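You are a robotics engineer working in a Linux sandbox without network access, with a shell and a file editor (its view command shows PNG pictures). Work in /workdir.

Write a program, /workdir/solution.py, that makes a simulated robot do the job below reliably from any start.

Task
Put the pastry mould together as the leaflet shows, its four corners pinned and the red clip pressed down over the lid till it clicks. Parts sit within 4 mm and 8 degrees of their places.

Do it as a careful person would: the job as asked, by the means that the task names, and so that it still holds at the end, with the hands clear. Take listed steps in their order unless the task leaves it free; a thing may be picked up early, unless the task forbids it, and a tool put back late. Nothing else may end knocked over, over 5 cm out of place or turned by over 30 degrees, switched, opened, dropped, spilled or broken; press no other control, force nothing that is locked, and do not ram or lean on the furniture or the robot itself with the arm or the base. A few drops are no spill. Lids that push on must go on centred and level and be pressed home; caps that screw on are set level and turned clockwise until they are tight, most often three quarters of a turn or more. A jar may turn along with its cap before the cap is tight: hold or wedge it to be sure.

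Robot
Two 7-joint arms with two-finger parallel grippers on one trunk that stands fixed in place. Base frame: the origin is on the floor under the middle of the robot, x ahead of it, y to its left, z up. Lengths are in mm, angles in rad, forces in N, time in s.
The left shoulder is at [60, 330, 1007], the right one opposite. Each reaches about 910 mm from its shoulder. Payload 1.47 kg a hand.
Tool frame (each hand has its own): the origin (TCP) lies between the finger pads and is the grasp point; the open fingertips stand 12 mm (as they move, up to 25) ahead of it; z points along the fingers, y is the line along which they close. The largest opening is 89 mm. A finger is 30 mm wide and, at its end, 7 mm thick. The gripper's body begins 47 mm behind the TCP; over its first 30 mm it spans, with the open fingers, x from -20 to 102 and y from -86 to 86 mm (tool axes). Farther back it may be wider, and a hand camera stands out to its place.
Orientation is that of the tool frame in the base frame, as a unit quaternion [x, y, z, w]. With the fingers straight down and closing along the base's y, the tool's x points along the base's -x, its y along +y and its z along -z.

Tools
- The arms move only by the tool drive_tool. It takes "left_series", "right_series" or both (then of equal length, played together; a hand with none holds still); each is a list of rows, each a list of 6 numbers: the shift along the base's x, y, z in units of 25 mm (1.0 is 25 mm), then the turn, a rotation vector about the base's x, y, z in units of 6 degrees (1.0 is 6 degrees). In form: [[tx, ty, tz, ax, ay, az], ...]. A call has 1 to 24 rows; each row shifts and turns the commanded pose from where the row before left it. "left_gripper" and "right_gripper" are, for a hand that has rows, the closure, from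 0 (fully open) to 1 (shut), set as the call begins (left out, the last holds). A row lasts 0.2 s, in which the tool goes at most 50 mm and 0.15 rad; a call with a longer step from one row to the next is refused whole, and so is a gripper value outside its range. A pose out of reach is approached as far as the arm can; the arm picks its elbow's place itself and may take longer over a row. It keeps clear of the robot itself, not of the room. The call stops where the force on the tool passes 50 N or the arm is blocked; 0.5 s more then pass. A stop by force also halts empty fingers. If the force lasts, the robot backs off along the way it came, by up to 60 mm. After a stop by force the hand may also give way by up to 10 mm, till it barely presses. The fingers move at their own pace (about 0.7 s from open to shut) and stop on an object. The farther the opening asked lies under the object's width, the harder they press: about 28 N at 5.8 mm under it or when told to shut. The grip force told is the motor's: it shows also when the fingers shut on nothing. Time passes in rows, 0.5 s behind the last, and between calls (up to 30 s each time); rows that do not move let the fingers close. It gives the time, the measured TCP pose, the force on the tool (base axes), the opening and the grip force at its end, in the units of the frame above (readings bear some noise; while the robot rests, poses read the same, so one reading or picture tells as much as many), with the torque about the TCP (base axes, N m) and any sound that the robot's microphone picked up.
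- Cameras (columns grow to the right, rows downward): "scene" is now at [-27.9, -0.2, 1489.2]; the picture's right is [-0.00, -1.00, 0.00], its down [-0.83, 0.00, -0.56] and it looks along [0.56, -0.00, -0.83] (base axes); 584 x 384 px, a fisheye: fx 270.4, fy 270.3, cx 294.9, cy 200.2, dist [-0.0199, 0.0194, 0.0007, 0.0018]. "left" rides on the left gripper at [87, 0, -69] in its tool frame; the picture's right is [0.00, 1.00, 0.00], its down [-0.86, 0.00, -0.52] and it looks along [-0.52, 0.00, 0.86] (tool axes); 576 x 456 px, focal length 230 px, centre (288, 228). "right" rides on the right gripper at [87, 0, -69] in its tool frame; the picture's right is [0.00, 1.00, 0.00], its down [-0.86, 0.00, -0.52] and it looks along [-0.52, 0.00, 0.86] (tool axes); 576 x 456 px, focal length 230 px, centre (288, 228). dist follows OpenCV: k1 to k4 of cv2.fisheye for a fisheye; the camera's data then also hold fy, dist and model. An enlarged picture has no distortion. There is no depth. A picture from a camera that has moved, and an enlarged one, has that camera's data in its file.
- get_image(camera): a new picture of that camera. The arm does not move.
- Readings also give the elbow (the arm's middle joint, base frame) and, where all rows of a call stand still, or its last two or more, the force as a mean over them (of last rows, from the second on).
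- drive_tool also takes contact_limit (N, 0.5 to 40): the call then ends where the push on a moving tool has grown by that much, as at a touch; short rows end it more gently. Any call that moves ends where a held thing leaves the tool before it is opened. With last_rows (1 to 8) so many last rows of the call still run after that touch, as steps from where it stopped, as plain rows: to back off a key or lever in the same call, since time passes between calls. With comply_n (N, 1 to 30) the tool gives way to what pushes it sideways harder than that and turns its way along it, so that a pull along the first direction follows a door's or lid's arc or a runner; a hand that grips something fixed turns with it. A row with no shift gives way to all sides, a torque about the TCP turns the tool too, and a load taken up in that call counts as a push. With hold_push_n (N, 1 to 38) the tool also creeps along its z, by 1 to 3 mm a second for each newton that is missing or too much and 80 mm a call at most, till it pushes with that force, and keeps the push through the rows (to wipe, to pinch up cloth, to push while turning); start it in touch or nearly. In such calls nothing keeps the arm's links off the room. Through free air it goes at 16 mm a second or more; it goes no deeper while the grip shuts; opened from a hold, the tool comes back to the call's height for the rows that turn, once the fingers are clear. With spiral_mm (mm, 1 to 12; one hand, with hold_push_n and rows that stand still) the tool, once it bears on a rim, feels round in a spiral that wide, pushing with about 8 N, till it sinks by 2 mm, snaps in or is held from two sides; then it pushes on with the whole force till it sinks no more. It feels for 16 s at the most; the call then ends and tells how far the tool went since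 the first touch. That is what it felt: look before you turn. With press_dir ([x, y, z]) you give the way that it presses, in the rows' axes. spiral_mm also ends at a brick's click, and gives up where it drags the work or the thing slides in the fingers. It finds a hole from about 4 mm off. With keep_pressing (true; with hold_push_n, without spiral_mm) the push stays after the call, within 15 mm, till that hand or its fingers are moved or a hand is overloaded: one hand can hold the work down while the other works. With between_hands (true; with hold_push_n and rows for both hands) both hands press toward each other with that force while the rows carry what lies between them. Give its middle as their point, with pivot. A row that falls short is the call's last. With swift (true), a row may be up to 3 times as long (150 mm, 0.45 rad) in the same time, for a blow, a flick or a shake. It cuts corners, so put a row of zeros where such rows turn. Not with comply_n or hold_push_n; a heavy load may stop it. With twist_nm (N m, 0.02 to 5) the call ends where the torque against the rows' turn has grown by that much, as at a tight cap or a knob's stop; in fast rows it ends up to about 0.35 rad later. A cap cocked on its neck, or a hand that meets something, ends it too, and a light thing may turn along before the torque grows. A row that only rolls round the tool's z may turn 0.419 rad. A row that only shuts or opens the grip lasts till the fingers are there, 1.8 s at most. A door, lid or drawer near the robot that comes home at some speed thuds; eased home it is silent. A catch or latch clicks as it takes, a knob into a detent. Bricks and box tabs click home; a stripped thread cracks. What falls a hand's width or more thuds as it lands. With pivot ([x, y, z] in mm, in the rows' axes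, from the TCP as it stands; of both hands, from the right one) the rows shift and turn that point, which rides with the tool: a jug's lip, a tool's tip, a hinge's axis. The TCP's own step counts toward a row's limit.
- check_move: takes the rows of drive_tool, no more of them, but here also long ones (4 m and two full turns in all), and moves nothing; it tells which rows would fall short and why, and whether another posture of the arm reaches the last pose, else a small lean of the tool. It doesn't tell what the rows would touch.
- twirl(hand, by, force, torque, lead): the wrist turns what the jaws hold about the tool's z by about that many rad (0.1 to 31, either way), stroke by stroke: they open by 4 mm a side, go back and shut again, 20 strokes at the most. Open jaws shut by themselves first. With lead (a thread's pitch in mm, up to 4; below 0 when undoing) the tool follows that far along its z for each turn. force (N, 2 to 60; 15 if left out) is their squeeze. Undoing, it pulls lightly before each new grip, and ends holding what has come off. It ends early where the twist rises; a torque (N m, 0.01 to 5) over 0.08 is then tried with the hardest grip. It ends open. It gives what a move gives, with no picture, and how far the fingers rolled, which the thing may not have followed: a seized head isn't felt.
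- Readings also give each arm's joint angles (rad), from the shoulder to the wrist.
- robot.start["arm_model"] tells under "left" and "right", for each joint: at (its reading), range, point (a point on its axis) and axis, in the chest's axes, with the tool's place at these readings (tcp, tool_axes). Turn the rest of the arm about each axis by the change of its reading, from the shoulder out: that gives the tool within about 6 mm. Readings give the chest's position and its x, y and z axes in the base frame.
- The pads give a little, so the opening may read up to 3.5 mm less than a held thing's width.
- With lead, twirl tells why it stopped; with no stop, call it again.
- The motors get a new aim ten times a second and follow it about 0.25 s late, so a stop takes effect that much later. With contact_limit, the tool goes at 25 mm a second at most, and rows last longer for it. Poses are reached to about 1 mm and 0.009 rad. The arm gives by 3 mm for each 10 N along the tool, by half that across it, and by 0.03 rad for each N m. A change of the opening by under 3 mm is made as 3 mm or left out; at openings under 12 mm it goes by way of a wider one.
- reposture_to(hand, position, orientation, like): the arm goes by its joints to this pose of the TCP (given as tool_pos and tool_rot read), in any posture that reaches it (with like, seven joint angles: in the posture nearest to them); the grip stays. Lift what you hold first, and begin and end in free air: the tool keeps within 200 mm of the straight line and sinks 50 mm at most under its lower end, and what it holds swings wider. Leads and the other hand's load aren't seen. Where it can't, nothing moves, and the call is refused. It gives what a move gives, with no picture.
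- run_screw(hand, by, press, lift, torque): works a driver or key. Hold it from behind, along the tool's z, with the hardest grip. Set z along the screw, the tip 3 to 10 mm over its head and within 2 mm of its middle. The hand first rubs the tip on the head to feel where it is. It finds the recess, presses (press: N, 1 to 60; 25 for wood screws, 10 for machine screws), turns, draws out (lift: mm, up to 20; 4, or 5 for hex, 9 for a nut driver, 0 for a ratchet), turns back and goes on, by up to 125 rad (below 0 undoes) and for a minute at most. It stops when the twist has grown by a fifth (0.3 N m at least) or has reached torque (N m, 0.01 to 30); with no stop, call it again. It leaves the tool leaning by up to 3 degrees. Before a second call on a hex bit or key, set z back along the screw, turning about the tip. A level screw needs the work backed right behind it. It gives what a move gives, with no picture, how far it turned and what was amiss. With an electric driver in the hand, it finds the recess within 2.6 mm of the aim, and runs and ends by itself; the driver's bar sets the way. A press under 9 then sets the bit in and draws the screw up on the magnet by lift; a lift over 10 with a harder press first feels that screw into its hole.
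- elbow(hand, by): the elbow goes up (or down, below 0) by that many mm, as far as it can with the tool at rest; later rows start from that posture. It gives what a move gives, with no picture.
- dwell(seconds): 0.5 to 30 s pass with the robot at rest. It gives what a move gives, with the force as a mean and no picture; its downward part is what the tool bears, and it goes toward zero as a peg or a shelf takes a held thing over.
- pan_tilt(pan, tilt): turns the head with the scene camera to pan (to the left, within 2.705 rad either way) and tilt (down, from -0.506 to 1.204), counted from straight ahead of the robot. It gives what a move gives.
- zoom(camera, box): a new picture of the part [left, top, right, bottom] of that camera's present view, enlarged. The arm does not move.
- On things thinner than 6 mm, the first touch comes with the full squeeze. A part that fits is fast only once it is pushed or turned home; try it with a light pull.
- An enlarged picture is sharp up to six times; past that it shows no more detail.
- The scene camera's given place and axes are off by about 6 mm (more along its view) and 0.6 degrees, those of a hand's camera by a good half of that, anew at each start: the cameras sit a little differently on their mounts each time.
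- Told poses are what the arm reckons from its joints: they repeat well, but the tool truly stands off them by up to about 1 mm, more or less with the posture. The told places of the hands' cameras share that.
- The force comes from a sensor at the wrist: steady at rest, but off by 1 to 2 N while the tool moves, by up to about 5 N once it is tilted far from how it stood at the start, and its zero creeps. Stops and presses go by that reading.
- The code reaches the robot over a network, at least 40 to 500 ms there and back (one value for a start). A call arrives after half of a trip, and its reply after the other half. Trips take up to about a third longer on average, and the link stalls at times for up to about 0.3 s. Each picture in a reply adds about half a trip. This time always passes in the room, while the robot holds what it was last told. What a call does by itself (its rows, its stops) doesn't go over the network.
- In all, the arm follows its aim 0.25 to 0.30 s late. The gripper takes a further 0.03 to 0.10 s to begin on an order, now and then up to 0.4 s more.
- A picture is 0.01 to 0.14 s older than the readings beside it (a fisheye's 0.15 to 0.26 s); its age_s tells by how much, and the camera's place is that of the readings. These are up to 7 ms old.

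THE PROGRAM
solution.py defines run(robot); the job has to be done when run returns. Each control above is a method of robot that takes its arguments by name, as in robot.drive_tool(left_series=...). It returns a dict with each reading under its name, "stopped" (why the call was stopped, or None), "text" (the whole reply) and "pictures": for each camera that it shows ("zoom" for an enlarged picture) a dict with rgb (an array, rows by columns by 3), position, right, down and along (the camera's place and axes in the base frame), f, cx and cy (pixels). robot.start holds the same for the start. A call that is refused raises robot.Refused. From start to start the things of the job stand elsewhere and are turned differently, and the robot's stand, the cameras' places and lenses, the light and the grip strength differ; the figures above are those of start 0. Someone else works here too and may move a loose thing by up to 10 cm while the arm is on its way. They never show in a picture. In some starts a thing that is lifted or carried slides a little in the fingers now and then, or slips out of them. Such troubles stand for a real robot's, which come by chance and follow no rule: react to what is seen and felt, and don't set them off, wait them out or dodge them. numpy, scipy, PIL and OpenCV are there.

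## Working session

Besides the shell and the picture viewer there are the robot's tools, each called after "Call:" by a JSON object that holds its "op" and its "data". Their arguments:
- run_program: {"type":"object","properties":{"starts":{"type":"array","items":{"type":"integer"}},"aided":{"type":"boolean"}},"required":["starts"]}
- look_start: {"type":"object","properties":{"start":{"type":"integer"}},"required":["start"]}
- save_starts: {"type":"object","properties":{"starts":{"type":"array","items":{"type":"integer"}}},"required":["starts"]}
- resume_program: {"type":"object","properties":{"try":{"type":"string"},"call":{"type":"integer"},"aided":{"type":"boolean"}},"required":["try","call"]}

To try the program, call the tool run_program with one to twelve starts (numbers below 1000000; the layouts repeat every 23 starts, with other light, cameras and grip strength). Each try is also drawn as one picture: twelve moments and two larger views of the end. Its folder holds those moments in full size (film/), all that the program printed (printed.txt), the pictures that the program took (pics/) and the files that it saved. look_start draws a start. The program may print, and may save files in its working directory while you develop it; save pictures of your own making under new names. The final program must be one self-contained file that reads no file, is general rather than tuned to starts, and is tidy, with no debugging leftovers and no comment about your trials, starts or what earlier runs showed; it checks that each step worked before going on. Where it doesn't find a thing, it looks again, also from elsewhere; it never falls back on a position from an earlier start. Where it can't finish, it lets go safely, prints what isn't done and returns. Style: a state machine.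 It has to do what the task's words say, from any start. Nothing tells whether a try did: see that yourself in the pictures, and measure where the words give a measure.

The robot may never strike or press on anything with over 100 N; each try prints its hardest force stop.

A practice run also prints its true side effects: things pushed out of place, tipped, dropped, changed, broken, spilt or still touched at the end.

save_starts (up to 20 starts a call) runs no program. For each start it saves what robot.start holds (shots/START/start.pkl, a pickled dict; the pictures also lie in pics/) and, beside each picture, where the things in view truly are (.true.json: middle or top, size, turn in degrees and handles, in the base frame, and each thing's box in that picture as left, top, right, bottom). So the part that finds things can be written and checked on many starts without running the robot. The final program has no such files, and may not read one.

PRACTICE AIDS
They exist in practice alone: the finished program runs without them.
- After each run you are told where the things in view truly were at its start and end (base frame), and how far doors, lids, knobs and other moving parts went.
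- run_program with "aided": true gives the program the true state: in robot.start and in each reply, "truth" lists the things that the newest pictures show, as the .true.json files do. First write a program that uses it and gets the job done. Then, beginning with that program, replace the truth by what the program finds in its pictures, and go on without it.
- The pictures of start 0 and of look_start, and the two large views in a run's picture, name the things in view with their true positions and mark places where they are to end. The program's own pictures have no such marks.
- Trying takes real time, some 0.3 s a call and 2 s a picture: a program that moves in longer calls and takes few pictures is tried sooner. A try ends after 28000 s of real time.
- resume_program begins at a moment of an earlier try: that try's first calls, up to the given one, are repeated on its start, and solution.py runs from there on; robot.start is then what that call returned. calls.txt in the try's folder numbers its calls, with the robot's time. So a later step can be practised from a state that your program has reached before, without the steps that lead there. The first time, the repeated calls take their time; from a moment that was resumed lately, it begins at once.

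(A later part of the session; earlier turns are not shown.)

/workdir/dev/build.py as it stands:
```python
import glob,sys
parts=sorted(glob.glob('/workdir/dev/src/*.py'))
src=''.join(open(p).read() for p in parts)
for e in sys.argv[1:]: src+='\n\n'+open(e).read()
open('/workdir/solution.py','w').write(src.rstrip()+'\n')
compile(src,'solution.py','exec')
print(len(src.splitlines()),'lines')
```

```bash
cd /workdir && sed -n 1,300p dev/src/70_job.py
```

```text
# ---------------------------------------------------------------- the mould

SEATED = np.array([0.8, 0.8, 0.3, 0.4 * DEG, 0.4 * DEG, 0.5 * DEG])
MOST_SHIFT, MOST_TURN = 3.4, 6


class Place:
    """A part's place in the mould.

    seat is its pose on the sole, and stations are the stops on the way in, as shifts from the seat.
    Lower than gate over the seat, it has found its way. It rests on the places in needs.
    """

    def __init__(self, shape, seat, stations, gate, needs=()):
        self.shape, self.seat, self.stations, self.gate, self.needs = shape, seat, stations, gate, needs
        self.part, self.attempts = None, 0

    def goal(self, sole):
        """Where the part belongs; a round one goes through the holes as they truly stand."""
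        T = sole.T @ self.seat
        if self.shape.symmetry or not all(need.part for need in self.needs):
            return T
        holes = [min(apply(need.part.T, HOLES[need.shape]), key=lambda hole: np.linalg.norm(hole - T[:3, 3]))
                 for need in self.needs]
        slope = (holes[0] - holes[-1])[:2] / max(holes[0][2] - holes[-1][2], 1)
        axis = np.array([*(slope / max(1, np.linalg.norm(slope) / 0.055)), 1])
        return frame(holes[0] + axis * (T[2, 3] - holes[0][2]), T[:3, 1], axis)

    def misfit(self, part, sole):
        """The part's shift (in the seat's axes) and turn in degrees from where it belongs."""
        off = inv(self.goal(sole)) @ part.T
        shift = apply(off, part.shape.centre) - part.shape.centre
        if not part.shape.symmetry:
            return shift, tilt_of(off)
        return shift, min(apart(off, symmetry)[1] for symmetry in symmetries(part.shape))

    def holds(self, part, sole):
        if part.shape is not self.shape:
            return False
        shift, angle = self.misfit(part, sole)
        return angle < MOST_TURN and np.linalg.norm(shift * (1, 1, 0.7)) < MOST_SHIFT

    def track(self, part, sole, views, others, heights=(0,)):
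        """Find the part in or near this place. Gives how well the pictures bear it out."""
        if part.shape.symmetry:
            part.T = squared(part, self.seat, sole.T[2, 3])
        else:
            part.T = self.goal(sole)
        shifts, turns = np.arange(-5, 6), np.arange(-5, 5.1, 1) if part.shape.symmetry else [0]
        return refit(views, part, grid(part.T, Z, turns, shifts, shifts, heights), others, SEATED)


def leaflet_steps(sole):
    """The places in the leaflet's order; of those alike, the far ones first."""
    def far_first(places):
        return sorted(places, key=lambda place: -place.goal(sole)[0, 3])

    longs = [Place(LONG, turn(Z, a) @ pose((0, 35, FLOOR)), [(0, 0, 55), (0, 0, 9)], 2.1) for a in (0, 180)]
    shorts = [Place(SHORT, turn(Z, a) @ pose((0, 90, FLOOR)), [(0, 4, 100), (0, 4, 9), (0, 0.3, 7)], 2.1)
              for a in (90, 270)]
    pins = []
    for short, x in itertools.product(shorts, (-41.5, 41.5)):
        seat = short.seat @ pose((x, 6.5, 10))
        long = longs[0] if seat[1, 3] > 0 else longs[1]
        pins.append(Place(PIN, seat, [(0, 0, 85), (0, 0, 60)], 14, (short, long)))
    lid = Place(LID, pose((0, 0, FLOOR + WALL_HEIGHT - 6.3)), [(0, 0, 60), (0, 0, 26)], 3.2, longs + shorts)
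    clip = Place(CLIP, pose((0, 0, FLOOR)), [(0, 0, 110), (0, 0, 10)], 3.6, [lid])
    chimneys = [Place(CHIMNEY, lid.seat @ pose((x, 0, -5)), [(0, 0, 55), (0, 0, 20)], 6, [lid])
                for x in (-60, 60)]
    return far_first(longs) + shorts + far_first(pins) + [lid, clip] + chimneys


# ---------------------------------------------------------------- the job

PARTS = {SOLE: 1, LID_BOARD: 1, WALL_BOARD: 1, LID: 1, CLIP: 1, LONG: 2, SHORT: 2, PIN: 4, CHIMNEY: 2}
WHOLE_TOP = (230, -520), (930, 700)
MOST_ATTEMPTS, MOST_SURVEYS, MOST_TROUBLES = 8, 7, 25
NUDGES = (0, 0), (0, 0), (0.9, 0), (-0.9, 0), (0, 0.9), (0, -0.9)


class Job:
    """The state machine: each state does its work, checks it and returns the next state."""

    def __init__(self, robot):
        self.rig = Rig(robot)
        self.planner = Planner(self.rig)
        self.worktop, self.places, self.doubted = None, [], []
        self.place = self.part = self.pick = self.arm = None
        self.goals = self.goal = self.meeting = self.sole_way = None
        self.is_aside = self.clicked = False
        self.surveys = self.troubles = self.preparations = 0

    def run(self):
        state = self.begin
        while state:
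            try:
                state = state()
            except Trouble as trouble:
                print(f"Looking again: {trouble}.")
                self.troubles += 1
                state = self.recover if self.troubles < MOST_TROUBLES else self.give_up

    # -- what is known

    def all_of(self, shape):
        return [thing for thing in self.rig.things if thing.shape is shape]

    def without(self, thing):
        return [other for other in self.rig.things if other is not thing]

    @property
    def sole(self):
        return self.all_of(SOLE)[0]

    @property
    def seated(self):
        return [place.part for place in self.places if place.part]

    @property
    def loose(self):
        return [thing for thing in self.rig.things if thing.shape in TIPS and thing not in self.seated]

    @property
    def riders(self):
        """The loose things that lie on the sole or in the mould, the highest first."""
        level = self.sole.T[2, 3] + 3
        return sorted((thing for thing in self.loose
                       if distances(thing.skin * (1, 1, 0) + level * Z, [self.sole]).min() < 1),
                      key=lambda thing: -thing.centre[2])

    def confirm(self, thing, views):
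        """Fit the thing to new pictures where it was last seen. False if they do not show it there."""
        others = self.without(thing)
        worth, fitted = best_fit(views, thing.shape, twins(thing.shape, thing.T), others)[0]
        if worth < enough(thing.shape):
            return False
        settle(views, fitted, others, self.rig.table)
        thing.T = fitted.T if thing.shape.symmetry else frame(fitted.T[:3, 3], thing.T[:3, 1], fitted.T[:3, 2])
        return True

    def is_gone(self, thing, views, share=0.6):
        """Whether the pictures show the thing's place well, but not the thing."""
        return (agreement(views, thing, self.rig.things)[1] > 60
                and best_fit(views, thing.shape, [thing.T], self.without(thing))[0][0]
                < share * enough(thing.shape))

    def watch_mould(self, views, held=None, spread=None):
        """Fit the mould, and a part held over it, to new pictures. Gives the parts that seem amiss."""
        sole, places = self.sole, [place for place in self.places if place.part]
        for place in places:
            place.track(place.part, sole, views, self.without(place.part))
        things, spreads = [sole] + self.seated, [None] + [SEATED] * len(places)
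        if held:
            things, spreads = things + [held], spreads + [spread]
        fit(views, things, (2, 1.5, 1.2, 1.2), spreads, wobble=True)
        return [sole] * self.is_gone(sole, views) + [
            place.part for place in places
            if not place.holds(place.part, sole) or self.is_gone(place.part, views, 0.85)]

    def gauge(self, arm, views, over_mould=False):
        """Measure how the hand holds its part. Over the mould, gives the parts that seem amiss."""
        part = arm.held
        spread = np.kron(np.eye(2), arm.T[:3, :3]) * (1.5, 0.6, 1.2, 0.5 * DEG, 1.5 * DEG, 0.5 * DEG)
        pad, others = arm.T @ pose((0, 0, tip_ahead(arm.gap) - 8)), self.without(part)
        near = grid(pad, Y, np.arange(-6, 6.1, 0.75), np.arange(-6, 7), [0], np.arange(-4, 7))
        far = grid(pad, Y, np.arange(-45, 45.1, 1.5), np.arange(-12, 13, 1.5), [0], np.arange(-3, 17, 1.5))
        if refit(views, part, np.concatenate([near, far]), others, spread) < 0.6 * enough(part.shape):
            raise Trouble(f"the {part.shape.name} is not seen in the hand")
        amiss = self.watch_mould(views, part, spread) if over_mould else []
        arm.hold = inv(arm.T) @ part.T
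        return amiss

    def take_stock(self, views, low, high):
        """Bring the list of things up to date within this part of the worktop."""
        rig, relief = self.rig, Relief(views, self.rig.table, low, high)
        on_sole = [inv(self.sole.T) @ part.T for part in self.seated]
        for shape, count in PARTS.items():
            for thing in self.all_of(shape):
                inside = ((thing.centre[:2] > low) & (thing.centre[:2] < high)).all()
                if (inside and thing not in self.seated and not self.confirm(thing, views)
                        and (shape not in BASES or self.is_gone(thing, views, 1))):
                    if shape is SOLE and self.places:
                        self.follow_sole(find(relief, SOLE, 1, self.all_of(LEAFLET)), on_sole)
                    else:
                        rig.things.remove(thing)
            if shape is SOLE and self.places:
                self.unseat(self.watch_mould(views))
            hints = [place.goal(self.sole) for place in self.places if place.shape is shape and not place.part]
            if len(self.all_of(shape)) < count:
                rig.things += find(relief, shape, count - len(self.all_of(shape)), rig.things, hints)
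        for place, part in itertools.product(self.places, self.loose):
            if not place.part and place.holds(part, self.sole) and (part.shape is not CLIP or self.clicked):
                place.part = part

    def follow_sole(self, found, on_sole):
        """The sole was moved, with what stood on it."""
        for T in (sole.T for sole in found):
            self.sole.T = T if T[:3, 0] @ self.sole.T[:3, 0] > 0 else T @ turn(Z, 180)
            for part, relative in zip(self.seated, on_sole):
                part.T = self.sole.T @ relative

    def unseat(self, parts):
        for place in self.places:
            if place.part in parts:
                place.part = None

    def free_spots(self, part, rest, clear):
        """Poses on the bare worktop for the part, the roomy ones that both arms reach first."""
        rig, worktop, others = self.rig, self.worktop, self.without(part)
        spots = np.array(list(itertools.product(range(300, 661, 10), range(-360, 461, 20), [rig.table])))
        outline = apply(rest, part.shape.skin)
        points = spots[:, None] + outline[np.unique(np.rint(outline[:, :2] / 12), axis=0, return_index=True)[1]]
        inset = worktop.inset(points).min(1)
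        room = np.minimum(*(worktop.clearance(points, [thing for thing in others if (thing.shape in BASES[1:]) == low])
                            .min(1) + 25 * low for low in (False, True)))
        far = [np.linalg.norm((points - arm.chain.shoulder)[..., :2], axis=2).max(1) for arm in rig.arms]
        cost = (np.maximum(0, np.maximum(*far) - 620) / (25 if part.shape is SOLE else 120)
                + np.maximum(0, np.minimum(*far) - 560) / 40
                + np.maximum(0, 130 - inset) / 45 + np.maximum(0, 70 - room) / 15)
        return [pose(spots[k]) @ rest for k in np.argsort(cost) if inset[k] > 22 and room[k] > clear]

    def aside(self, part, tip):
        """Poses in which the part, tipped by so many degrees, may be put down for a new grip."""
        span = (part.shape.symmetry or 45) if tip == 0 else 360
        return [T for yaw in range(0, span, 45)
                for T in self.free_spots(part, turn(Z, yaw) @ resting(part.shape, tip), 40)[:50:25]]

    # -- looking

    def begin(self):
        for arm in self.rig.arms:
            arm.open(FULL_GAP)
            arm.park()
        self.rig.face_worktop()
        return self.survey

    def survey(self):
        """Look over the whole worktop, from other sides each time."""
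        rig, swerve = self.rig, (0, 30, -30, 15)[self.surveys % 4]
        self.surveys += 1
        if self.surveys > MOST_SURVEYS:
            return self.give_up
        for arm in rig.arms:
            arm.park()
        views = [rig.glance((570, y + swerve, rig.table), 290) for y in (430, 80, -270)]
        for arm, lines in ((rig.left, (560, 380, 200)), (rig.right, (-300, -50))):
            arm.open(FULL_GAP)
            for y, yaw in zip(lines, (110, 250, 110)):
                views += arm.inspect((490, y + swerve, rig.table), 240, [yaw + swerve], 420, 0)
            for y in lines[::-1]:
                views += arm.inspect((760, y + swerve, rig.table), 240, [180 + swerve], 430, -12)
            arm.park()
        if self.worktop is None and not self.first_sight(views):
            return self.survey
        self.take_stock(views, *WHOLE_TOP)
        return self.choose

    def first_sight(self, views):
        """Line the cameras up on the sole and the boards, and find the worktop's edges and the leaflet."""
        rig = self.rig
        for mount in (rig.head, rig.left.mount, rig.right.mount):
            mount.balance([view for view in views if view.mount is mount], rig.table)
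        relief = Relief(views, rig.table, *WHOLE_TOP)
        bases = [Thing(shape, T) for shape, count in ((SOLE, 1), (WALL_BOARD, 2))
                 for _, T in relief.search(shape, np.eye(4), count)]
        fit(views, bases, (16, 14, 12, 8, 6, 4, 3, 2, 2, 1.5, 1.5, 1.5), [FLAT] * 3, calibrate=True)
        if min(merit(views, base) for base in bases) < 0.25:
            return False
        guesses = [board.T @ turn(Z, a) for board in bases[1:] for a in (0, 90, 180, 270)]
        lid_board = max((Thing(LID_BOARD, T) for T in guesses), key=lambda board: merit(views, board))
        wall_board = max(bases[1:], key=lambda board: np.linalg.norm(board.centre - lid_board.centre))
        back = Relief(views, rig.table, (lid_board.centre[0] + 140, -520), (1050, 700))
        self.worktop = Worktop(relief)
        rig.things = [bases[0], lid_board, wall_board, find_leaflet(back)]
        return True

    def seek(self):
        """Look closely round the place where the part was last; if anything is missing, everywhere."""
        rig, point = self.rig, np.array([*self.part.centre[:2], self.rig.table + 20])
        arm = min(rig.arms, key=lambda arm: np.linalg.norm(point - arm.chain.shoulder))
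        for each in rig.arms:
            each.park()
        views = [rig.glance(point, 240)] + [rig.glance(sole.centre + 50 * Z) for sole in self.all_of(SOLE)]
        arm.open(FULL_GAP)
        views += arm.inspect(point, 190, np.array([100, 180, 260]) + 17 * (self.troubles % 3 - 1), 340, 14)
        self.take_stock(views, point[:2] - 190, point[:2] + 190)
        return self.survey if len(rig.things) <= sum(PARTS.values()) else self.choose

    def calibrate(self):
        """Line all three cameras up on the sole where it now lies."""
        rig, sole, views = self.rig, self.sole, []
        for arm in (self.arm, rig.other(self.arm)):
            arm.open(FULL_GAP)
            for yaw, distance, slant in ((90, 170, 30), (180, 330, 10), (270, 170, 30), (arm.sign * 40, 260, 20)):
                views += arm.inspect(sole.centre, 140, [yaw], distance, slant)
            arm.park()
        views += [rig.glance(sole.centre)] + [rig.glance((570, y, rig.table), 290) for y in (430, -270)]
        bases = [thing for thing in rig.things if thing.shape in BASES]
        for base in bases:
            base.T = squared(base, np.eye(4), rig.table)
```

```bash
cd /workdir && sed -n 300,600p dev/src/70_job.py; cat dev/hook.py; cat dev/sum.py
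```

```text
            base.T = squared(base, np.eye(4), rig.table)
        fit(views, bases, (8, 6, 4, 3, 2, 2, 1.5, 1.5, 1.5), [FLAT] * len(bases), self.loose, True, True)
        if merit(views, sole, rig.things) < enough(SOLE):
            raise Trouble("the sole is not where it was put")
        self.places = leaflet_steps(sole)
        return self.choose

    def mould_views(self):
        half = self.part.shape.radius + 30
        return [self.arm.look(self.part.centre - 0.3 * half * Z, half), self.rig.glance(self.sole.centre + 50 * Z)]

    # -- deciding

    def choose(self):
        """Pick the next part, and the way to take it."""
        if not self.all_of(SOLE):
            return self.survey
        if not self.places:
            return self.prepare
        self.place = place = next((place for place in self.places if not place.part), None)
        if place is None:
            return self.finish
        place.attempts += 1
        if place.attempts > MOST_ATTEMPTS:
            return self.give_up
        for later in reversed(self.places):
            if later.part and not all(need.part for need in later.needs):
                later.part, place.attempts = None, place.attempts - 1
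                return self.choose
        goal, riders = place.goal(self.sole), self.riders
        strays = [thing for thing in riders if thing.shape is not place.shape]
        if strays and self.plan(strays[:1], None):
            return self.approach
        parts = [thing for thing in self.loose if thing.shape is place.shape]
        parts.sort(key=lambda part: np.linalg.norm(part.centre - goal[:3, 3]))
        if not parts:
            return self.survey
        first = [part for part in parts if part in riders]
        return self.approach if self.plan(first, [goal]) or self.plan(parts, [goal]) else self.make_room(parts)

    def prepare(self):
        """Clear the sole, and lay it crosswise where both arms reach all of it."""
        sole, self.preparations = self.sole, self.preparations + 1
        if self.preparations > 2 * MOST_ATTEMPTS:
            return self.give_up
        if self.riders:
            return self.approach if self.plan(self.riders, None) else self.make_room(self.riders)
        lifted = shifted(sole.T, 22 * Z)
        spots = [min((T @ symmetry for symmetry in symmetries(SOLE)), key=lambda T: apart(T, sole.T)[1])
                 for T in self.free_spots(sole, turn(Z, 90), 30)[:1]]
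        return self.approach if self.plan([sole], spots) else self.make_room([sole])

    def make_room(self, parts):
        """No grip was found: put the nearest thing aside, or else look again."""
        def gap(thing):
            return min(distances(part.skin[::3], [thing], 80).min() for part in parts)

        near = sorted((thing for thing in self.loose if thing not in parts and gap(thing) < 45), key=gap)
        if self.plan(near, None):
            return self.approach
        self.part = parts[0]
        raise Trouble(f"no hand can take the {self.part.shape.name}")

    def plan(self, parts, goals):
        """Find a grip on one of the parts that leads to the goals (None: aside), the plainest way first."""
        planner = self.planner

        def direct(pick):
            option = planner.place(pick.arm, self.part, inv(pick.grip.T), pick.grip.width, self.goals)
            return option and option[0]

        def passed(pick):
            return planner.meeting(pick.arm, self.part, inv(pick.grip.T), pick.grip.width, self.goals) and 0.0

        for tip, onward, self.part in itertools.product((None, 0, 87), (direct, passed), parts):
            self.is_aside = tip is not None
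            if (goals is None and tip is None or self.part.shape is SOLE and self.is_aside
                    or tip == 0 and self.part.shape is PIN or tip and self.part.shape.symmetry):
                continue
            self.goals = self.aside(self.part, tip) if self.is_aside else goals
            self.pick = planner.pick(self.part, onward)
            if self.pick:
                return True
        return False

    # -- handling

    def approach(self):
        """Go over the part and see that it, and what stands round it, is still there."""
        rig, part, pick = self.rig, self.part, self.pick
        self.arm = arm = pick.arm
        rig.other(arm).park()
        views = []
        if tilt_of(part.T) > 10 or part.shape is SOLE:
            views += arm.inspect(part.centre, part.shape.radius + 25, (120, 240), 220)
        arm.open(pick.gap)
        arm.travel(backed(pick.tool(part), HOVER))
        views += [arm.look(part.centre, part.shape.radius + 25), rig.glance(part.centre, 200)]
        before = part.T
        if not self.confirm(part, views):
            raise Trouble(f"the {part.shape.name} is not where it was")
        for thing in self.loose:
            if thing is not part and thing not in self.doubted and self.is_gone(thing, views[-1:]):
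                self.doubted.append(thing)
                raise Trouble(f"the {thing.shape.name} is not where it was")
        if apart(before, part.T)[1] > 25 or self.planner.opening(pick, part, 0.5) is None:
            return self.choose
        return self.grasp

    def grasp(self):
        rig, arm, part, pick = self.rig, self.arm, self.part, self.pick
        grip, tool = pick.grip, pick.tool(part)
        arm.open(min(pick.gap, self.planner.opening(pick, part, 0.5)))
        arm.drive(backed(tool, 45))
        touched = arm.feel(backed(tool, -9 if grip.feel else 0), 16 if grip.feel else 6)
        short = (inv(tool) @ arm.T)[2, 3]
        if touched and short < (-7 if grip.feel else -3.5):
            raise Trouble(f"the hand met something on its way to the {part.shape.name}")
        if touched and part.shape is SOLE:
            rig.table = apply(arm.T, hand_shape(round(arm.gap)).skin)[:, 2].min() - FLOOR
        if touched:
            arm.drive(backed(arm.aim, 0.5 + max(0, tip_ahead(grip.width) - tip_ahead(arm.gap))
                             + (arm.gap - grip.width) / 4 * abs(math.sin(grip.skew * DEG))))
        arm.seize(part, grip)
        if part.shape is SOLE:
            arm.drive(shifted(arm.aim, 22 * Z), 6)
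        elif arm.drive(shifted(arm.aim, LIFT * Z), 5, 8):
            raise Trouble(f"the {part.shape.name} is stuck")
        return self.carry

    def carry(self):
        """With the part in hand: on to its goal, or to the other hand."""
        arm, part, planner = self.arm, self.part, self.planner
        option = planner.place(arm, part, arm.hold, arm.width, self.goals)
        if option:
            self.goal = option[1]
            return self.set_down if self.is_aside or part.shape is SOLE else self.insert
        self.meeting = planner.meeting(arm, part, arm.hold, arm.width, self.goals)
        if self.meeting:
            return self.hand_over
        raise Trouble(f"the {part.shape.name} cannot be set down as it is held")

    def hand_over(self):
        rig, part, giver = self.rig, self.part, self.arm
        taker, (give, grip) = rig.other(giver), self.meeting
        half = part.shape.radius + 20
        giver.travel(give)
        views = [giver.look(part.centre, half), rig.glance(part.centre)]
        self.gauge(giver, views)
        taker.open(grip.gaps[0])
        taker.travel(backed(part.T @ grip.T, HOVER))
        self.gauge(giver, views + [taker.look(part.centre, half)])
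        tool = part.T @ grip.T
        taker.drive(backed(tool, 50))
        if taker.feel(tool, 6) and apart(taker.T, tool)[0] > 4:
            taker.drive(backed(tool, HOVER))
            raise Trouble(f"the {taker.side} hand met something at the {part.shape.name}")
        taker.seize(part, grip)
        self.arm = taker
        giver.let_go()
        giver.park()
        return self.carry

    def set_down(self):
        """Put the part on the bare worktop."""
        arm, part = self.arm, self.part
        arm.travel(shifted(self.goal, 30 * Z) @ inv(arm.hold))
        if part.shape is not SOLE:
            self.gauge(arm, [arm.look(part.centre, part.shape.radius + 25), self.rig.glance(part.centre)])
            arm.drive(shifted(self.goal, 20 * Z) @ inv(arm.hold), 5, 5)
        arm.feel(shifted(self.goal, -8 * Z) @ inv(arm.hold), 16, 7 if part.shape is SOLE else 3)
        arm.let_go()
        return self.calibrate if part.shape is SOLE else self.seek

    def tool_at(self, shift):
        """The tool's pose with the part shifted so from its place."""
        goal = self.place.goal(self.sole)
        relabel = min(symmetries(self.part.shape), key=lambda symmetry: apart(goal @ symmetry, self.goal)[1])
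        return goal @ pose(shift) @ relabel @ inv(self.arm.hold)

    def line_up(self, station):
        """Measure the part against the mould, and bring it to the station."""
        arm, part, doubts = self.arm, self.part, 0
        for _ in range(4):
            amiss = self.gauge(arm, self.mould_views(), True)
            doubts = doubts + 1 if amiss else 0
            if doubts == 2:
                raise Trouble(f"the {amiss[0].shape.name} has left its place")
            off, turned = apart(part.T, self.tool_at(station) @ arm.hold)
            if turned > 3 and not self.planner.place(arm, part, arm.hold, arm.width, self.goals):
                raise Trouble(f"the {part.shape.name} has slid too far in the hand")
            arm.drive(self.tool_at(station), 4, 4)
            if off < 2 and turned < 1.5 and not amiss:
                return

    def insert(self):
        """Bring the part down into its place, measuring it against the mould at each station."""
        arm, part, place = self.arm, self.part, self.place
        arm.travel(self.tool_at(place.stations[0]))
        self.line_up(place.stations[0])
        for station in place.stations[1:]:
            if arm.drive(self.tool_at(station), 4, 4):
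                raise Trouble(f"the {part.shape.name} met something over its place")
            self.line_up(station)
        last = place.stations[-1]
        for nudge in NUDGES:
            arm.trim(self.tool_at((*nudge, last[2])), arm.hold[:3, 3])
            arm.drive(self.tool_at((*nudge, -4)), 1, 2)
            height = place.misfit(part, self.sole)[0][2]
            if height < place.gate:
                if height > 2 and part.shape is not CLIP:
                    arm.drive(self.tool_at((*nudge, -3)), 1, 5)
                return self.press if part.shape is CLIP else self.release
            arm.drive(self.tool_at((*nudge, last[2])), 3)
            self.line_up(last)
        raise Trouble(f"the {part.shape.name} does not go into its place")

    def press(self):
        """Push the clip down till it clicks."""
        arm, height = self.arm, self.arm.T[2, 3]
        self.clicked = any(arm.push_down(force) for force in (12, 24, 38))
        arm.drive(shifted(arm.aim, 2 * Z), 1)
        arm.drive(shifted(arm.aim, 15 * Z), 0.5, 3)
        return self.release

    def release(self):
        """Let go, and see that the part sits as it should."""
        part, place = self.part, self.place
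        self.arm.let_go()
        views = self.mould_views()
        worth = place.track(part, self.sole, views, self.without(part), np.arange(-12, 25, 1.5))
        if worth < 0.8 * enough(part.shape) or not place.holds(part, self.sole):
            raise Trouble(f"the {part.shape.name} is not seen in its place")
        place.part, self.doubted = part, []
        if self.watch_mould(views):
            raise Trouble("the mould seems to have been disturbed")
        return self.choose

    # -- trouble and the end

    def recover(self):
        """Put down what is held, draw back and look again."""
        for arm in sorted(self.rig.arms, key=lambda arm: arm.held is not None):
            if arm.held and self.rig.other(arm).held is not arm.held:
                self.put_away(arm)
            elif arm.held:
                arm.let_go()
            elif apart(arm.T, arm.home)[0] > 30:
                arm.open(max(arm.gap, 14))
                arm.draw_back()
        return self.seek if self.part and self.worktop else self.survey

    def put_away(self, arm):
        """Set the held part on a free spot, as well as the hold allows; what is stuck stays."""
        self.part = part = arm.held
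        if not arm.drive(shifted(arm.aim, 25 * Z), 1.5, 4):
            as_held = pose(rot=part.T[:3, :3]) @ pose(-part.shape.centre)
            as_held = shifted(as_held, -Z * apply(as_held, part.shape.skin)[:, 2].min())
            tips = (87, 48) if part.shape is PIN else (0, 87) if part.shape is CHIMNEY else (0,)
            for goals in [self.aside(part, tip) for tip in tips] + [self.free_spots(part, as_held, 30)[:60:6]]:
                option = self.planner.place(arm, part, arm.hold, arm.width, goals)
                if option:
                    arm.travel(shifted(option[1], 30 * Z) @ inv(arm.hold))
                    break
            arm.feel(shifted(arm.aim, Z * (self.rig.table - 10 - part.skin[:, 2].min())), 25, 3)
        arm.let_go()

    def finish(self):
        """Look the finished mould over from all sides."""
        arm, middle = self.arm, self.sole.centre + 55 * Z
        arm.open(FULL_GAP)
        views = arm.inspect(middle, 130, (90, 180, 270), 260, 30)
        arm.park()
        amiss = self.watch_mould(views + [self.rig.glance(middle)])
        if amiss:
            self.part = amiss[0]
            raise Trouble(f"the {self.part.shape.name} has left its place")
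        print("The mould is put together.")

    def give_up(self):
        """Let go safely and tell what is left to do."""
        for arm in self.rig.arms:
            try:
                if arm.held:
                    self.put_away(arm)
                arm.park()
            except Trouble as trouble:
                print(f"The {arm.side} arm stays where it is: {trouble}.")
        left = [place.shape.name for place in self.places if not place.part]
        print("Not done:", ", ".join(left) if self.places else "the whole mould")


def run(robot):
    Job(robot).run()
# ---- dev only: logging
import time as _t, pickle as _pk
np.set_printoptions(precision=1,suppress=True,linewidth=200)
_LOG=open('log.txt','w'); _VIEWS=[]
def _log(*a): print(*a,file=_LOG,flush=True)
class _S: n=0; job=None; truth={}; sounds=[]
_call=Rig.call
def call(self,control,**a):
    _S.n+=1
    r=_call(self,control,**a)
    for t in r.get('truth') or []: _S.truth.setdefault(t['name'],[]); _S.last=r['truth']
    snd=['| '+l for l in r['text'].split('\n') if 'heard' in l.lower() or 'sound' in l.lower()]
    if control in('drive_tool','reposture_to') :
        h=a.get('hand') or ('left' if 'left_series' in a else 'right')
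        _log('     #%d %.0fs %s %s n%s %s'%(_S.n,r['clock'],control[:5],h[0],len(a.get(h+'_series',[])),{k:v for k,v in a.items() if k in('contact_limit','hold_push_n')} or ''),r[h+'_tool_pos'],'F',r[h+'_ft_force'],'gap',r[h+'_finger_gap'],('TOUCH' if 'as was asked' in r['stopped'] else 'STOP '+r['stopped'][:150]) if r['stopped'] else '',*snd)
    elif snd: _log('     #%d'%_S.n,*snd)
    return r
Rig.call=call
_zoom=Rig.zoom
def zoom(self,camera,mount,*a):
    v=_zoom(self,camera,mount,*a); v.n=_S.n; v.cam=camera; return v
Rig.zoom=zoom
def _desc(th): return '%s %s yaw %.1f tilt %.1f'%(th.shape.name,th.centre,yaw_of(th.T),tilt_of(th.T))
def _dump(tag,views,things):
    _VIEWS.append((tag,_S.n,[(v.n,v.cam,v.T,v.told,v.mount.wood,[(next(k for k,s in (('fore',FOREARM),('upper',UPPER_ARM),(None,h.shape)) if s is h.shape) or round(2*abs(h.shape.solids[0].T[1,3])-6.5),h.T) for h in v.hands]) for v in views],[(t.shape.name,t.T.copy()) for t in things if hasattr(t.shape,'name')]))
    _pk.dump(_VIEWS,open('fits.pkl','wb'))
def _wrap(name):
    f=getattr(Job,name)
    def g(self,*a,**k):
        _S.job=self; t=_t.process_time()
        if name in _SAVE: _save(self,name)
        if name in('release','press'): _log('  height',self.part.shape.name,self.place.misfit(self.part,self.sole)[0])
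        _log('== %s #%d'%(name,_S.n),self.part.shape.name if self.part else '')
        try: r=f(self,*a,**k)
        except Trouble as e: _log('!! TROUBLE',e); raise
        if name in('choose','prepare') and r==self.approach:
            p=self.pick; _log('  plan',_desc(self.part),p.arm.side,'w',p.grip.width,'gap',p.gap,'skew',p.grip.skew,'feel',p.grip.feel,'lean %.0f cost %.1f'%(lean_of(p.tool(self.part)),p.cost),'aside',self.is_aside,'%.1fs'%(_t.process_time()-t))
        if name in('calibrate','survey'): _log('  table %.1f'%self.rig.table,*[np.r_[m.error[:3],m.error[3:]/DEG*10] for m in(self.rig.head,self.rig.left.mount,self.rig.right.mount)],_desc(self.sole) if self.all_of(SOLE) else '')
        if name=='finish':
            for p in self.places:
                if p.part: _log('  final',p.shape.name,*p.misfit(p.part,self.sole))
        return r
    setattr(Job,name,g)
for _n in 'survey seek calibrate prepare choose approach grasp carry hand_over set_down insert press release recover finish give_up put_away'.split():
    if hasattr(Job,_n): _wrap(_n)
_bf=best_fit
def best_fit(views,shape,guesses,others,spread=None):
    r=_bf(views,shape,guesses,others,spread); _S.bf=[round(m,2) for m,_ in r[:3]]; return r
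_confirm=Job.confirm
def confirm(self,thing,views):
    b=thing.T; r=_confirm(self,thing,views); _log('  confirm',_desc(thing),'moved %.1f %.1f'%apart(b,thing.T),*_S.bf,r); _dump('confirm',views,self.rig.things); return r
Job.confirm=confirm
_gone=Job.is_gone
def is_gone(self,thing,views,*a):
    _S.bf=None; r=_gone(self,thing,views,*a)
    if _S.bf and _S.bf[0]<0.33: _log('  gone?',_desc(thing),*_S.bf,r)
    return r
Job.is_gone=is_gone
_gauge=Job.gauge
def gauge(self,arm,views,mould=False):
    b=arm.hold
    try: r=_gauge(self,arm,views,mould)
    finally: _dump('gauge',views,self.rig.things)
    d=arm.hold@inv(b); c=apply(b,arm.held.shape.centre)
    _log('  gauge #%d'%_S.n,'d',apply(d,c)-c,rotvec(d[:3,:3])/DEG,'m %.2f'%merit(views,arm.held,self.rig.things),'sole %.2f'%merit(views,self.sole,self.rig.things) if mould else '',*(self.place.misfit(arm.held,self.sole)[:1] if mould else ()),'wob',*[np.r_[v.error[:3],v.error[3:]/DEG*10] for v in views if mould])
    return r
Job.gauge=gauge
_stock=Job.take_stock
def take_stock(self,views,low,high):
    old=list(self.rig.things); t=_t.process_time(); _stock(self,views,low,high)
    for th in self.rig.things:
        if th not in old: _log('  found',_desc(th),'%.2f'%merit(views,th,self.rig.things))
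    for th in old:
        if th not in self.rig.things: _log('  lost',_desc(th))
    _log('  stock %.0fs'%(_t.process_time()-t)); _dump('stock',views,self.rig.things)
Job.take_stock=take_stock
_mv=Job.mould_views
def mould_views(self):
    v=_mv(self); _S.mv=v; return v
Job.mould_views=mould_views
_rel=Job.release
def release(self):
    try: return _rel(self)
    finally: _dump('release',_S.mv,self.rig.things); _log('  misfit',*self.place.misfit(self.part,self.sole),'OK' if self.place.part else 'NOT OK','m %.2f'%merit(_S.mv,self.part,self.rig.things))
Job.release=release

_wm=Job.watch_mould
def watch_mould(self,views,*a):
    b={id(p):p.centre for p in self.seated}; r=_wm(self,views,*a)
    for pl in self.places:
        if pl.part and (pl.part in r or np.linalg.norm(pl.part.centre-b[id(pl.part)])>1.5): _log('  watch',_desc(pl.part),pl.part.centre-b[id(pl.part)],*pl.misfit(pl.part,self.sole),'m %.2f'%merit(views,pl.part,self.rig.things),'AMISS' if pl.part in r else '')
    if not a: _dump('watch',views,self.rig.things)
    return r
Job.watch_mould=watch_mould
_mf=Job.tool_at
import os as _os
_SAVE='choose approach grasp carry insert press release recover finish survey'.split()
_SH={s.name:s for s in (SOLE,LONG,SHORT,PIN,LID,CHIMNEY,CLIP,WALL_BOARD,LID_BOARD,LEAFLET)}; _SH['unseen']=UNSEEN
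class _P(_pk.Pickler):
    def persistent_id(s,o):
        if o is _S.job.rig.robot: return 'robot'
        if isinstance(o,Shape): return o.name
        if o is UNSEEN: return 'unseen'
        if isinstance(o,np.ndarray) and o.ndim==3 and o.dtype==np.uint8: return 'img%d,%d'%o.shape[:2]
def _save(job,name):
    _os.makedirs('st',exist_ok=True)
    with open('st/%d_%s.pkl'%(_S.n,name),'wb') as f: _P(f).dump(job)
def _load(path,robot):
    class U(_pk.Unpickler):
        def persistent_load(s,k):
            if k=='robot': return robot
            if k.startswith('img'): return np.zeros((*map(int,k[3:].split(',')),3),np.uint8)
            return _SH[k]
        def find_class(s,m,n): return globals()[n] if n in globals() and isinstance(globals()[n],type) and not m.startswith(('numpy','scipy')) else super().find_class(m,n)
    return U(open(path,'rb')).load()
def _resume(robot,path):
    job=_load(path,robot); n,name=_os.path.basename(path)[:-4].split('_',1); _S.n=int(n); _S.job=job
    for k,v in vars(Job.__new__(Job)).items(): job.__dict__.setdefault(k,v)
    job.rig.readings.update({k:v for k,v in robot.start.items() if k!='pictures'})
    return job,name
import sys as _sys, types as _ty
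if __name__ not in _sys.modules: _sys.modules[__name__]=_ty.ModuleType(__name__)
_sys.modules[__name__].__dict__.update(globals())
import sys,glob,re
# compact log: sum.py run-prefix [level]
lv=int(sys.argv[2]) if len(sys.argv)>2 else 0
for d in sorted(glob.glob('/workdir/runs/'+sys.argv[1]+'*')):
    print('#####',d.split('/')[-1]); last=''
    for l in open(d+'/log.txt'):
        l=l.rstrip()
        if l.startswith('=='): last=l
        if l.startswith('  plan'):
            l=re.sub(r'yaw | skew 0| feel False| aside False| cost|\.\d(?=[ \]])|\.(?=[ \]])','',l); l=re.sub(' +',' ',l)
            if lv or re.search('skew|feel|aside',l) : print(last.split()[2],l[:130])
        elif l.startswith('!!'): print(last,l[:170])
        elif l.startswith('  misfit'):
            if lv or 'NOT' in l: print('   ',last[11:],re.sub(r'(\.\d)\d+',r'\1',l))
        elif l.startswith('  lost') or (lv>1 and l.startswith('  found')) or (lv and l.startswith('  final')): print(re.sub(r'(\.\d)\d+',r'\1',l))
        elif lv and re.match('== (hand_over|set_down|survey|seek|put_away|press)',l): print('   ',l)
    t=open(d+'/printed.txt').read().strip().split('\n')
    print('  >>',*( [x[:200] for x in t[-8:]] if any('Traceback' in x for x in t) else [t[-1][:200]]),sep='\n  ' if any('Traceback' in x for x in t) else ' ')
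```

```bash
cd /workdir && python3 dev/build.py dev/hook.py && nproc && free -g | head -2 && df -h /workdir | tail -1
```

```text
2208 lines
2
               total        used        free      shared  buff/cache   available
Mem:               3           0           3           0           0           3
/dev/vda        252G  2.4G   79G   3% /
```

Call:
{"op": "run_program", "data": {"starts": [3,11]}}

```text
start 3: the program crashed; ended at 9 s after 4 calls; force stops 0; side effects: none; picture: runs/014_start3/film.png
truly, at the start (base frame, mm): mould sole middle [590.0, 95.0, 746.0], turned -90.0 degrees; long mould wall middle [526.0, 484.0, 787.0], turned -91.0 degrees; short mould wall middle [533.0, 335.0, 787.0], turned 174.0 degrees; long mould wall middle [638.0, 382.0, 787.0], turned -90.0 degrees; short mould wall middle [564.0, 421.0, 787.0], turned 86.0 degrees; corner pin middle [615.0, -97.0, 792.0], turned -90.0 degrees; corner pin middle [615.0, -142.0, 792.0], turned -90.0 degrees; corner pin middle [615.0, -187.0, 792.0], turned -90.0 degrees; corner pin middle [615.0, -232.0, 792.0], turned -90.0 degrees; mould lid middle [698.0, -195.0, 763.0], turned -90.0 degrees; pastry chimney middle [611.0, -57.0, 758.0], turned 105.0 degrees; pastry chimney middle [563.0, -162.0, 770.0], turned 136.0 degrees; lid clip middle [555.0, -280.0, 805.0], turned -90.0 degrees; mould wall board middle [619.0, 374.0, 746.0], turned -96.0 degrees
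truly, at the end (base frame, mm): mould sole middle [590.0, 95.0, 746.0], turned -90.0 degrees; long mould wall middle [526.0, 484.0, 787.0], turned -91.0 degrees; short mould wall middle [533.0, 335.0, 787.0], turned 174.0 degrees; long mould wall middle [638.0, 382.0, 787.0], turned -90.0 degrees; short mould wall middle [564.0, 421.0, 787.0], turned 86.0 degrees; corner pin middle [615.0, -97.0, 792.0], turned -90.0 degrees; corner pin middle [615.0, -142.0, 792.0], turned -90.0 degrees; corner pin middle [615.0, -187.0, 792.0], turned -90.0 degrees; corner pin middle [615.0, -232.0, 792.0], turned -90.0 degrees; mould lid middle [698.0, -195.0, 763.0], turned -90.0 degrees; pastry chimney middle [611.0, -57.0, 758.0], turned 105.0 degrees; pastry chimney middle [563.0, -162.0, 770.0], turned 136.0 degrees; lid clip middle [555.0, -280.0, 805.0], turned -90.0 degrees
Traceback (most recent call last):
  File "solution.py", line 2083, in run
    Job(robot).run()
    ~~~~~~~~~~~~~~^^
  File "solution.py", line 1587, in run
    state = state()
  File "solution.py", line 2116, in g
    if name in _SAVE: _save(self,name)
                      ~~~~~^^^^^^^^^^^
  File "solution.py", line 2192, in _save
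    with open('st/%d_%s.pkl'%(_S.n,name),'wb') as f: _P(f).dump(job)
                                                     ~~~~~~~~~~^^^^^
_pickle.PicklingError: Can't pickle <class '<run_path>.Job'>: import of module '<run_path>' failed

start 11: the program crashed; ended at 9 s after 4 calls; force stops 0; side effects: none; picture: runs/014_start11/film.png
truly, at the start (base frame, mm): mould sole middle [590.0, 145.0, 746.0], turned -90.0 degrees; long mould wall middle [738.0, 400.0, 787.0], turned 97.0 degrees; short mould wall middle [481.0, 403.0, 787.0], turned -12.0 degrees; long mould wall middle [637.0, 471.0, 787.0], turned -80.0 degrees; short mould wall middle [607.0, 317.0, 787.0], turned 39.0 degrees; corner pin middle [615.0, -47.0, 792.0], turned -90.0 degrees; corner pin middle [615.0, -92.0, 792.0], turned -90.0 degrees; corner pin middle [615.0, -137.0, 792.0], turned -90.0 degrees; corner pin middle [615.0, -182.0, 792.0], turned -90.0 degrees; mould lid middle [698.0, -145.0, 763.0], turned -90.0 degrees; pastry chimney middle [540.0, -50.0, 770.0], turned -90.0 degrees; pastry chimney middle [512.0, -134.0, 770.0], turned -146.0 degrees; lid clip middle [555.0, -230.0, 805.0], turned -90.0 degrees; mould lid board middle [610.0, -145.0, 762.0], turned -90.0 degrees; mould wall board middle [608.0, 424.0, 746.0], turned -92.0 degrees
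truly, at the end (base frame, mm): mould sole middle [590.0, 145.0, 746.0], turned -90.0 degrees; long mould wall middle [738.0, 400.0, 787.0], turned 97.0 degrees; short mould wall middle [481.0, 403.0, 787.0], turned -12.0 degrees; long mould wall middle [637.0, 471.0, 787.0], turned -80.0 degrees; short mould wall middle [607.0, 317.0, 787.0], turned 39.0 degrees; corner pin middle [615.0, -47.0, 792.0], turned -90.0 degrees; corner pin middle [615.0, -92.0, 792.0], turned -90.0 degrees; corner pin middle [615.0, -137.0, 792.0], turned -90.0 degrees; corner pin middle [615.0, -182.0, 792.0], turned -90.0 degrees; mould lid middle [698.0, -145.0, 763.0], turned -90.0 degrees; pastry chimney middle [540.0, -50.0, 770.0], turned -90.0 degrees; pastry chimney middle [512.0, -134.0, 770.0], turned -146.0 degrees; lid clip middle [555.0, -230.0, 805.0], turned -90.0 degrees
Traceback (most recent call last):
  File "solution.py", line 2083, in run
    Job(robot).run()
    ~~~~~~~~~~~~~~^^
  File "solution.py", line 1587, in run
    state = state()
  File "solution.py", line 2116, in g
    if name in _SAVE: _save(self,name)
                      ~~~~~^^^^^^^^^^^
  File "solution.py", line 2192, in _save
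    with open('st/%d_%s.pkl'%(_S.n,name),'wb') as f: _P(f).dump(job)
                                                     ~~~~~~~~~~^^^^^
_pickle.PicklingError: Can't pickle <class '<run_path>.Job'>: import of module '<run_path>' failed
```

Call:
{"op": "run_program", "data": {"starts": [3,11]}}

```text
start 3: the program crashed; ended at 45 s after 29 calls; force stops 0; side effects: none; picture: runs/015_start3/film.png
truly, at the start (base frame, mm): mould sole middle [590.0, 95.0, 746.0], turned -90.0 degrees; long mould wall middle [526.0, 484.0, 787.0], turned -91.0 degrees; short mould wall middle [533.0, 335.0, 787.0], turned 174.0 degrees; long mould wall middle [638.0, 382.0, 787.0], turned -90.0 degrees; short mould wall middle [564.0, 421.0, 787.0], turned 86.0 degrees; corner pin middle [615.0, -97.0, 792.0], turned -90.0 degrees; corner pin middle [615.0, -142.0, 792.0], turned -90.0 degrees; corner pin middle [615.0, -187.0, 792.0], turned -90.0 degrees; corner pin middle [615.0, -232.0, 792.0], turned -90.0 degrees; mould lid middle [698.0, -195.0, 763.0], turned -90.0 degrees; pastry chimney middle [611.0, -57.0, 758.0], turned 105.0 degrees; pastry chimney middle [563.0, -162.0, 770.0], turned 136.0 degrees; lid clip middle [555.0, -280.0, 805.0], turned -90.0 degrees; mould wall board middle [619.0, 374.0, 746.0], turned -96.0 degrees
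truly, at the end (base frame, mm): mould sole middle [590.0, 95.0, 746.0], turned -90.0 degrees; long mould wall middle [526.0, 484.0, 787.0], turned -91.0 degrees; short mould wall middle [533.0, 335.0, 787.0], turned 174.0 degrees; long mould wall middle [638.0, 382.0, 787.0], turned -90.0 degrees; short mould wall middle [564.0, 421.0, 787.0], turned 86.0 degrees; corner pin middle [615.0, -97.0, 792.0], turned -90.0 degrees; corner pin middle [615.0, -142.0, 792.0], turned -90.0 degrees; corner pin middle [615.0, -187.0, 792.0], turned -90.0 degrees; corner pin middle [615.0, -232.0, 792.0], turned -90.0 degrees; mould lid middle [698.0, -195.0, 763.0], turned -90.0 degrees; pastry chimney middle [611.0, -57.0, 758.0], turned 105.0 degrees; pastry chimney middle [563.0, -162.0, 770.0], turned 136.0 degrees; lid clip middle [555.0, -280.0, 805.0], turned -90.0 degrees
Traceback (most recent call last):
  File "solution.py", line 2083, in run
    Job(robot).run()
    ~~~~~~~~~~~~~~^^
  File "solution.py", line 1587, in run
    state = state()
  File "solution.py", line 2119, in g
    try: r=f(self,*a,**k)
           ~^^^^^^^^^^^^^
  File "solution.py", line 1745, in survey
    self.take_stock(views, *WHOLE_TOP)
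    ~~~~~~~~~~~~~~~^^^^^^^^^^^^^^^^^^^
  File "solution.py", line 2155, in take_stock
    old=list(self.rig.things); t=_t.process_time(); _stock(self,views,low,high)
                                                    ~~~~~~^^^^^^^^^^^^^^^^^^^^^
  File "solution.py", line 1680, in take_stock
    rig.things += find(relief, shape, count - len(self.all_of(shape)), rig.things, hints)
                  ~~~~^^^^^^^^^^^^^^^^^^^^^^^^^^^^^^^^^^^^^^^^^^^^^^^^^^^^^^^^^^^^^^^^^^^
  File "solution.py", line 928, in find
    guesses = sorted((guess for rest in rests(shape) for guess in relief.search(shape, rest, count + 3)),
  File "solution.py", line 928, in <genexpr>
    guesses = sorted((guess for rest in rests(shape) for guess in relief.search(shape, rest, count + 3)),
                                                                  ~~~~~~~~~~~~~^^^^^^^^^^^^^^^^^^^^^^^^
  File "solution.py", line 785, in search
    points, headings, paints = features(shape, rest)
                               ~~~~~~~~^^^^^^^^^^^^^
  File "solution.py", line 823, in features
    rows.append(part[np.searchsorted(steps, (np.arange(count) + 0.5) / count * steps[-1])])
                                                                               ~~~~~^^^^
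IndexError: index -1 is out of bounds for axis 0 with size 0

start 11: the program crashed; ended at 50 s after 29 calls; force stops 0; side effects: none; picture: runs/015_start11/film.png
truly, at the start (base frame, mm): mould sole middle [590.0, 145.0, 746.0], turned -90.0 degrees; long mould wall middle [738.0, 400.0, 787.0], turned 97.0 degrees; short mould wall middle [481.0, 403.0, 787.0], turned -12.0 degrees; long mould wall middle [637.0, 471.0, 787.0], turned -80.0 degrees; short mould wall middle [607.0, 317.0, 787.0], turned 39.0 degrees; corner pin middle [615.0, -47.0, 792.0], turned -90.0 degrees; corner pin middle [615.0, -92.0, 792.0], turned -90.0 degrees; corner pin middle [615.0, -137.0, 792.0], turned -90.0 degrees; corner pin middle [615.0, -182.0, 792.0], turned -90.0 degrees; mould lid middle [698.0, -145.0, 763.0], turned -90.0 degrees; pastry chimney middle [540.0, -50.0, 770.0], turned -90.0 degrees; pastry chimney middle [512.0, -134.0, 770.0], turned -146.0 degrees; lid clip middle [555.0, -230.0, 805.0], turned -90.0 degrees; mould lid board middle [610.0, -145.0, 762.0], turned -90.0 degrees; mould wall board middle [608.0, 424.0, 746.0], turned -92.0 degrees
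truly, at the end (base frame, mm): mould sole middle [590.0, 145.0, 746.0], turned -90.0 degrees; long mould wall middle [738.0, 400.0, 787.0], turned 97.0 degrees; short mould wall middle [481.0, 403.0, 787.0], turned -12.0 degrees; long mould wall middle [637.0, 471.0, 787.0], turned -80.0 degrees; short mould wall middle [607.0, 317.0, 787.0], turned 39.0 degrees; corner pin middle [615.0, -47.0, 792.0], turned -90.0 degrees; corner pin middle [615.0, -92.0, 792.0], turned -90.0 degrees; corner pin middle [615.0, -137.0, 792.0], turned -90.0 degrees; corner pin middle [615.0, -182.0, 792.0], turned -90.0 degrees; mould lid middle [698.0, -145.0, 763.0], turned -90.0 degrees; pastry chimney middle [540.0, -50.0, 770.0], turned -90.0 degrees; pastry chimney middle [512.0, -134.0, 770.0], turned -146.0 degrees; lid clip middle [555.0, -230.0, 805.0], turned -90.0 degrees
Traceback (most recent call last):
  File "solution.py", line 2083, in run
    Job(robot).run()
    ~~~~~~~~~~~~~~^^
  File "solution.py", line 1587, in run
    state = state()
  File "solution.py", line 2119, in g
    try: r=f(self,*a,**k)
           ~^^^^^^^^^^^^^
  File "solution.py", line 1745, in survey
    self.take_stock(views, *WHOLE_TOP)
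    ~~~~~~~~~~~~~~~^^^^^^^^^^^^^^^^^^^
  File "solution.py", line 2155, in take_stock
    old=list(self.rig.things); t=_t.process_time(); _stock(self,views,low,high)
                                                    ~~~~~~^^^^^^^^^^^^^^^^^^^^^
  File "solution.py", line 1680, in take_stock
    rig.things += find(relief, shape, count - len(self.all_of(shape)), rig.things, hints)
                  ~~~~^^^^^^^^^^^^^^^^^^^^^^^^^^^^^^^^^^^^^^^^^^^^^^^^^^^^^^^^^^^^^^^^^^^
  File "solution.py", line 928, in find
    guesses = sorted((guess for rest in rests(shape) for guess in relief.search(shape, rest, count + 3)),
  File "solution.py", line 928, in <genexpr>
    guesses = sorted((guess for rest in rests(shape) for guess in relief.search(shape, rest, count + 3)),
                                                                  ~~~~~~~~~~~~~^^^^^^^^^^^^^^^^^^^^^^^^
  File "solution.py", line 785, in search
    points, headings, paints = features(shape, rest)
                               ~~~~~~~~^^^^^^^^^^^^^
  File "solution.py", line 823, in features
    rows.append(part[np.searchsorted(steps, (np.arange(count) + 0.5) / count * steps[-1])])
                                                                               ~~~~~^^^^
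IndexError: index -1 is out of bounds for axis 0 with size 0
```

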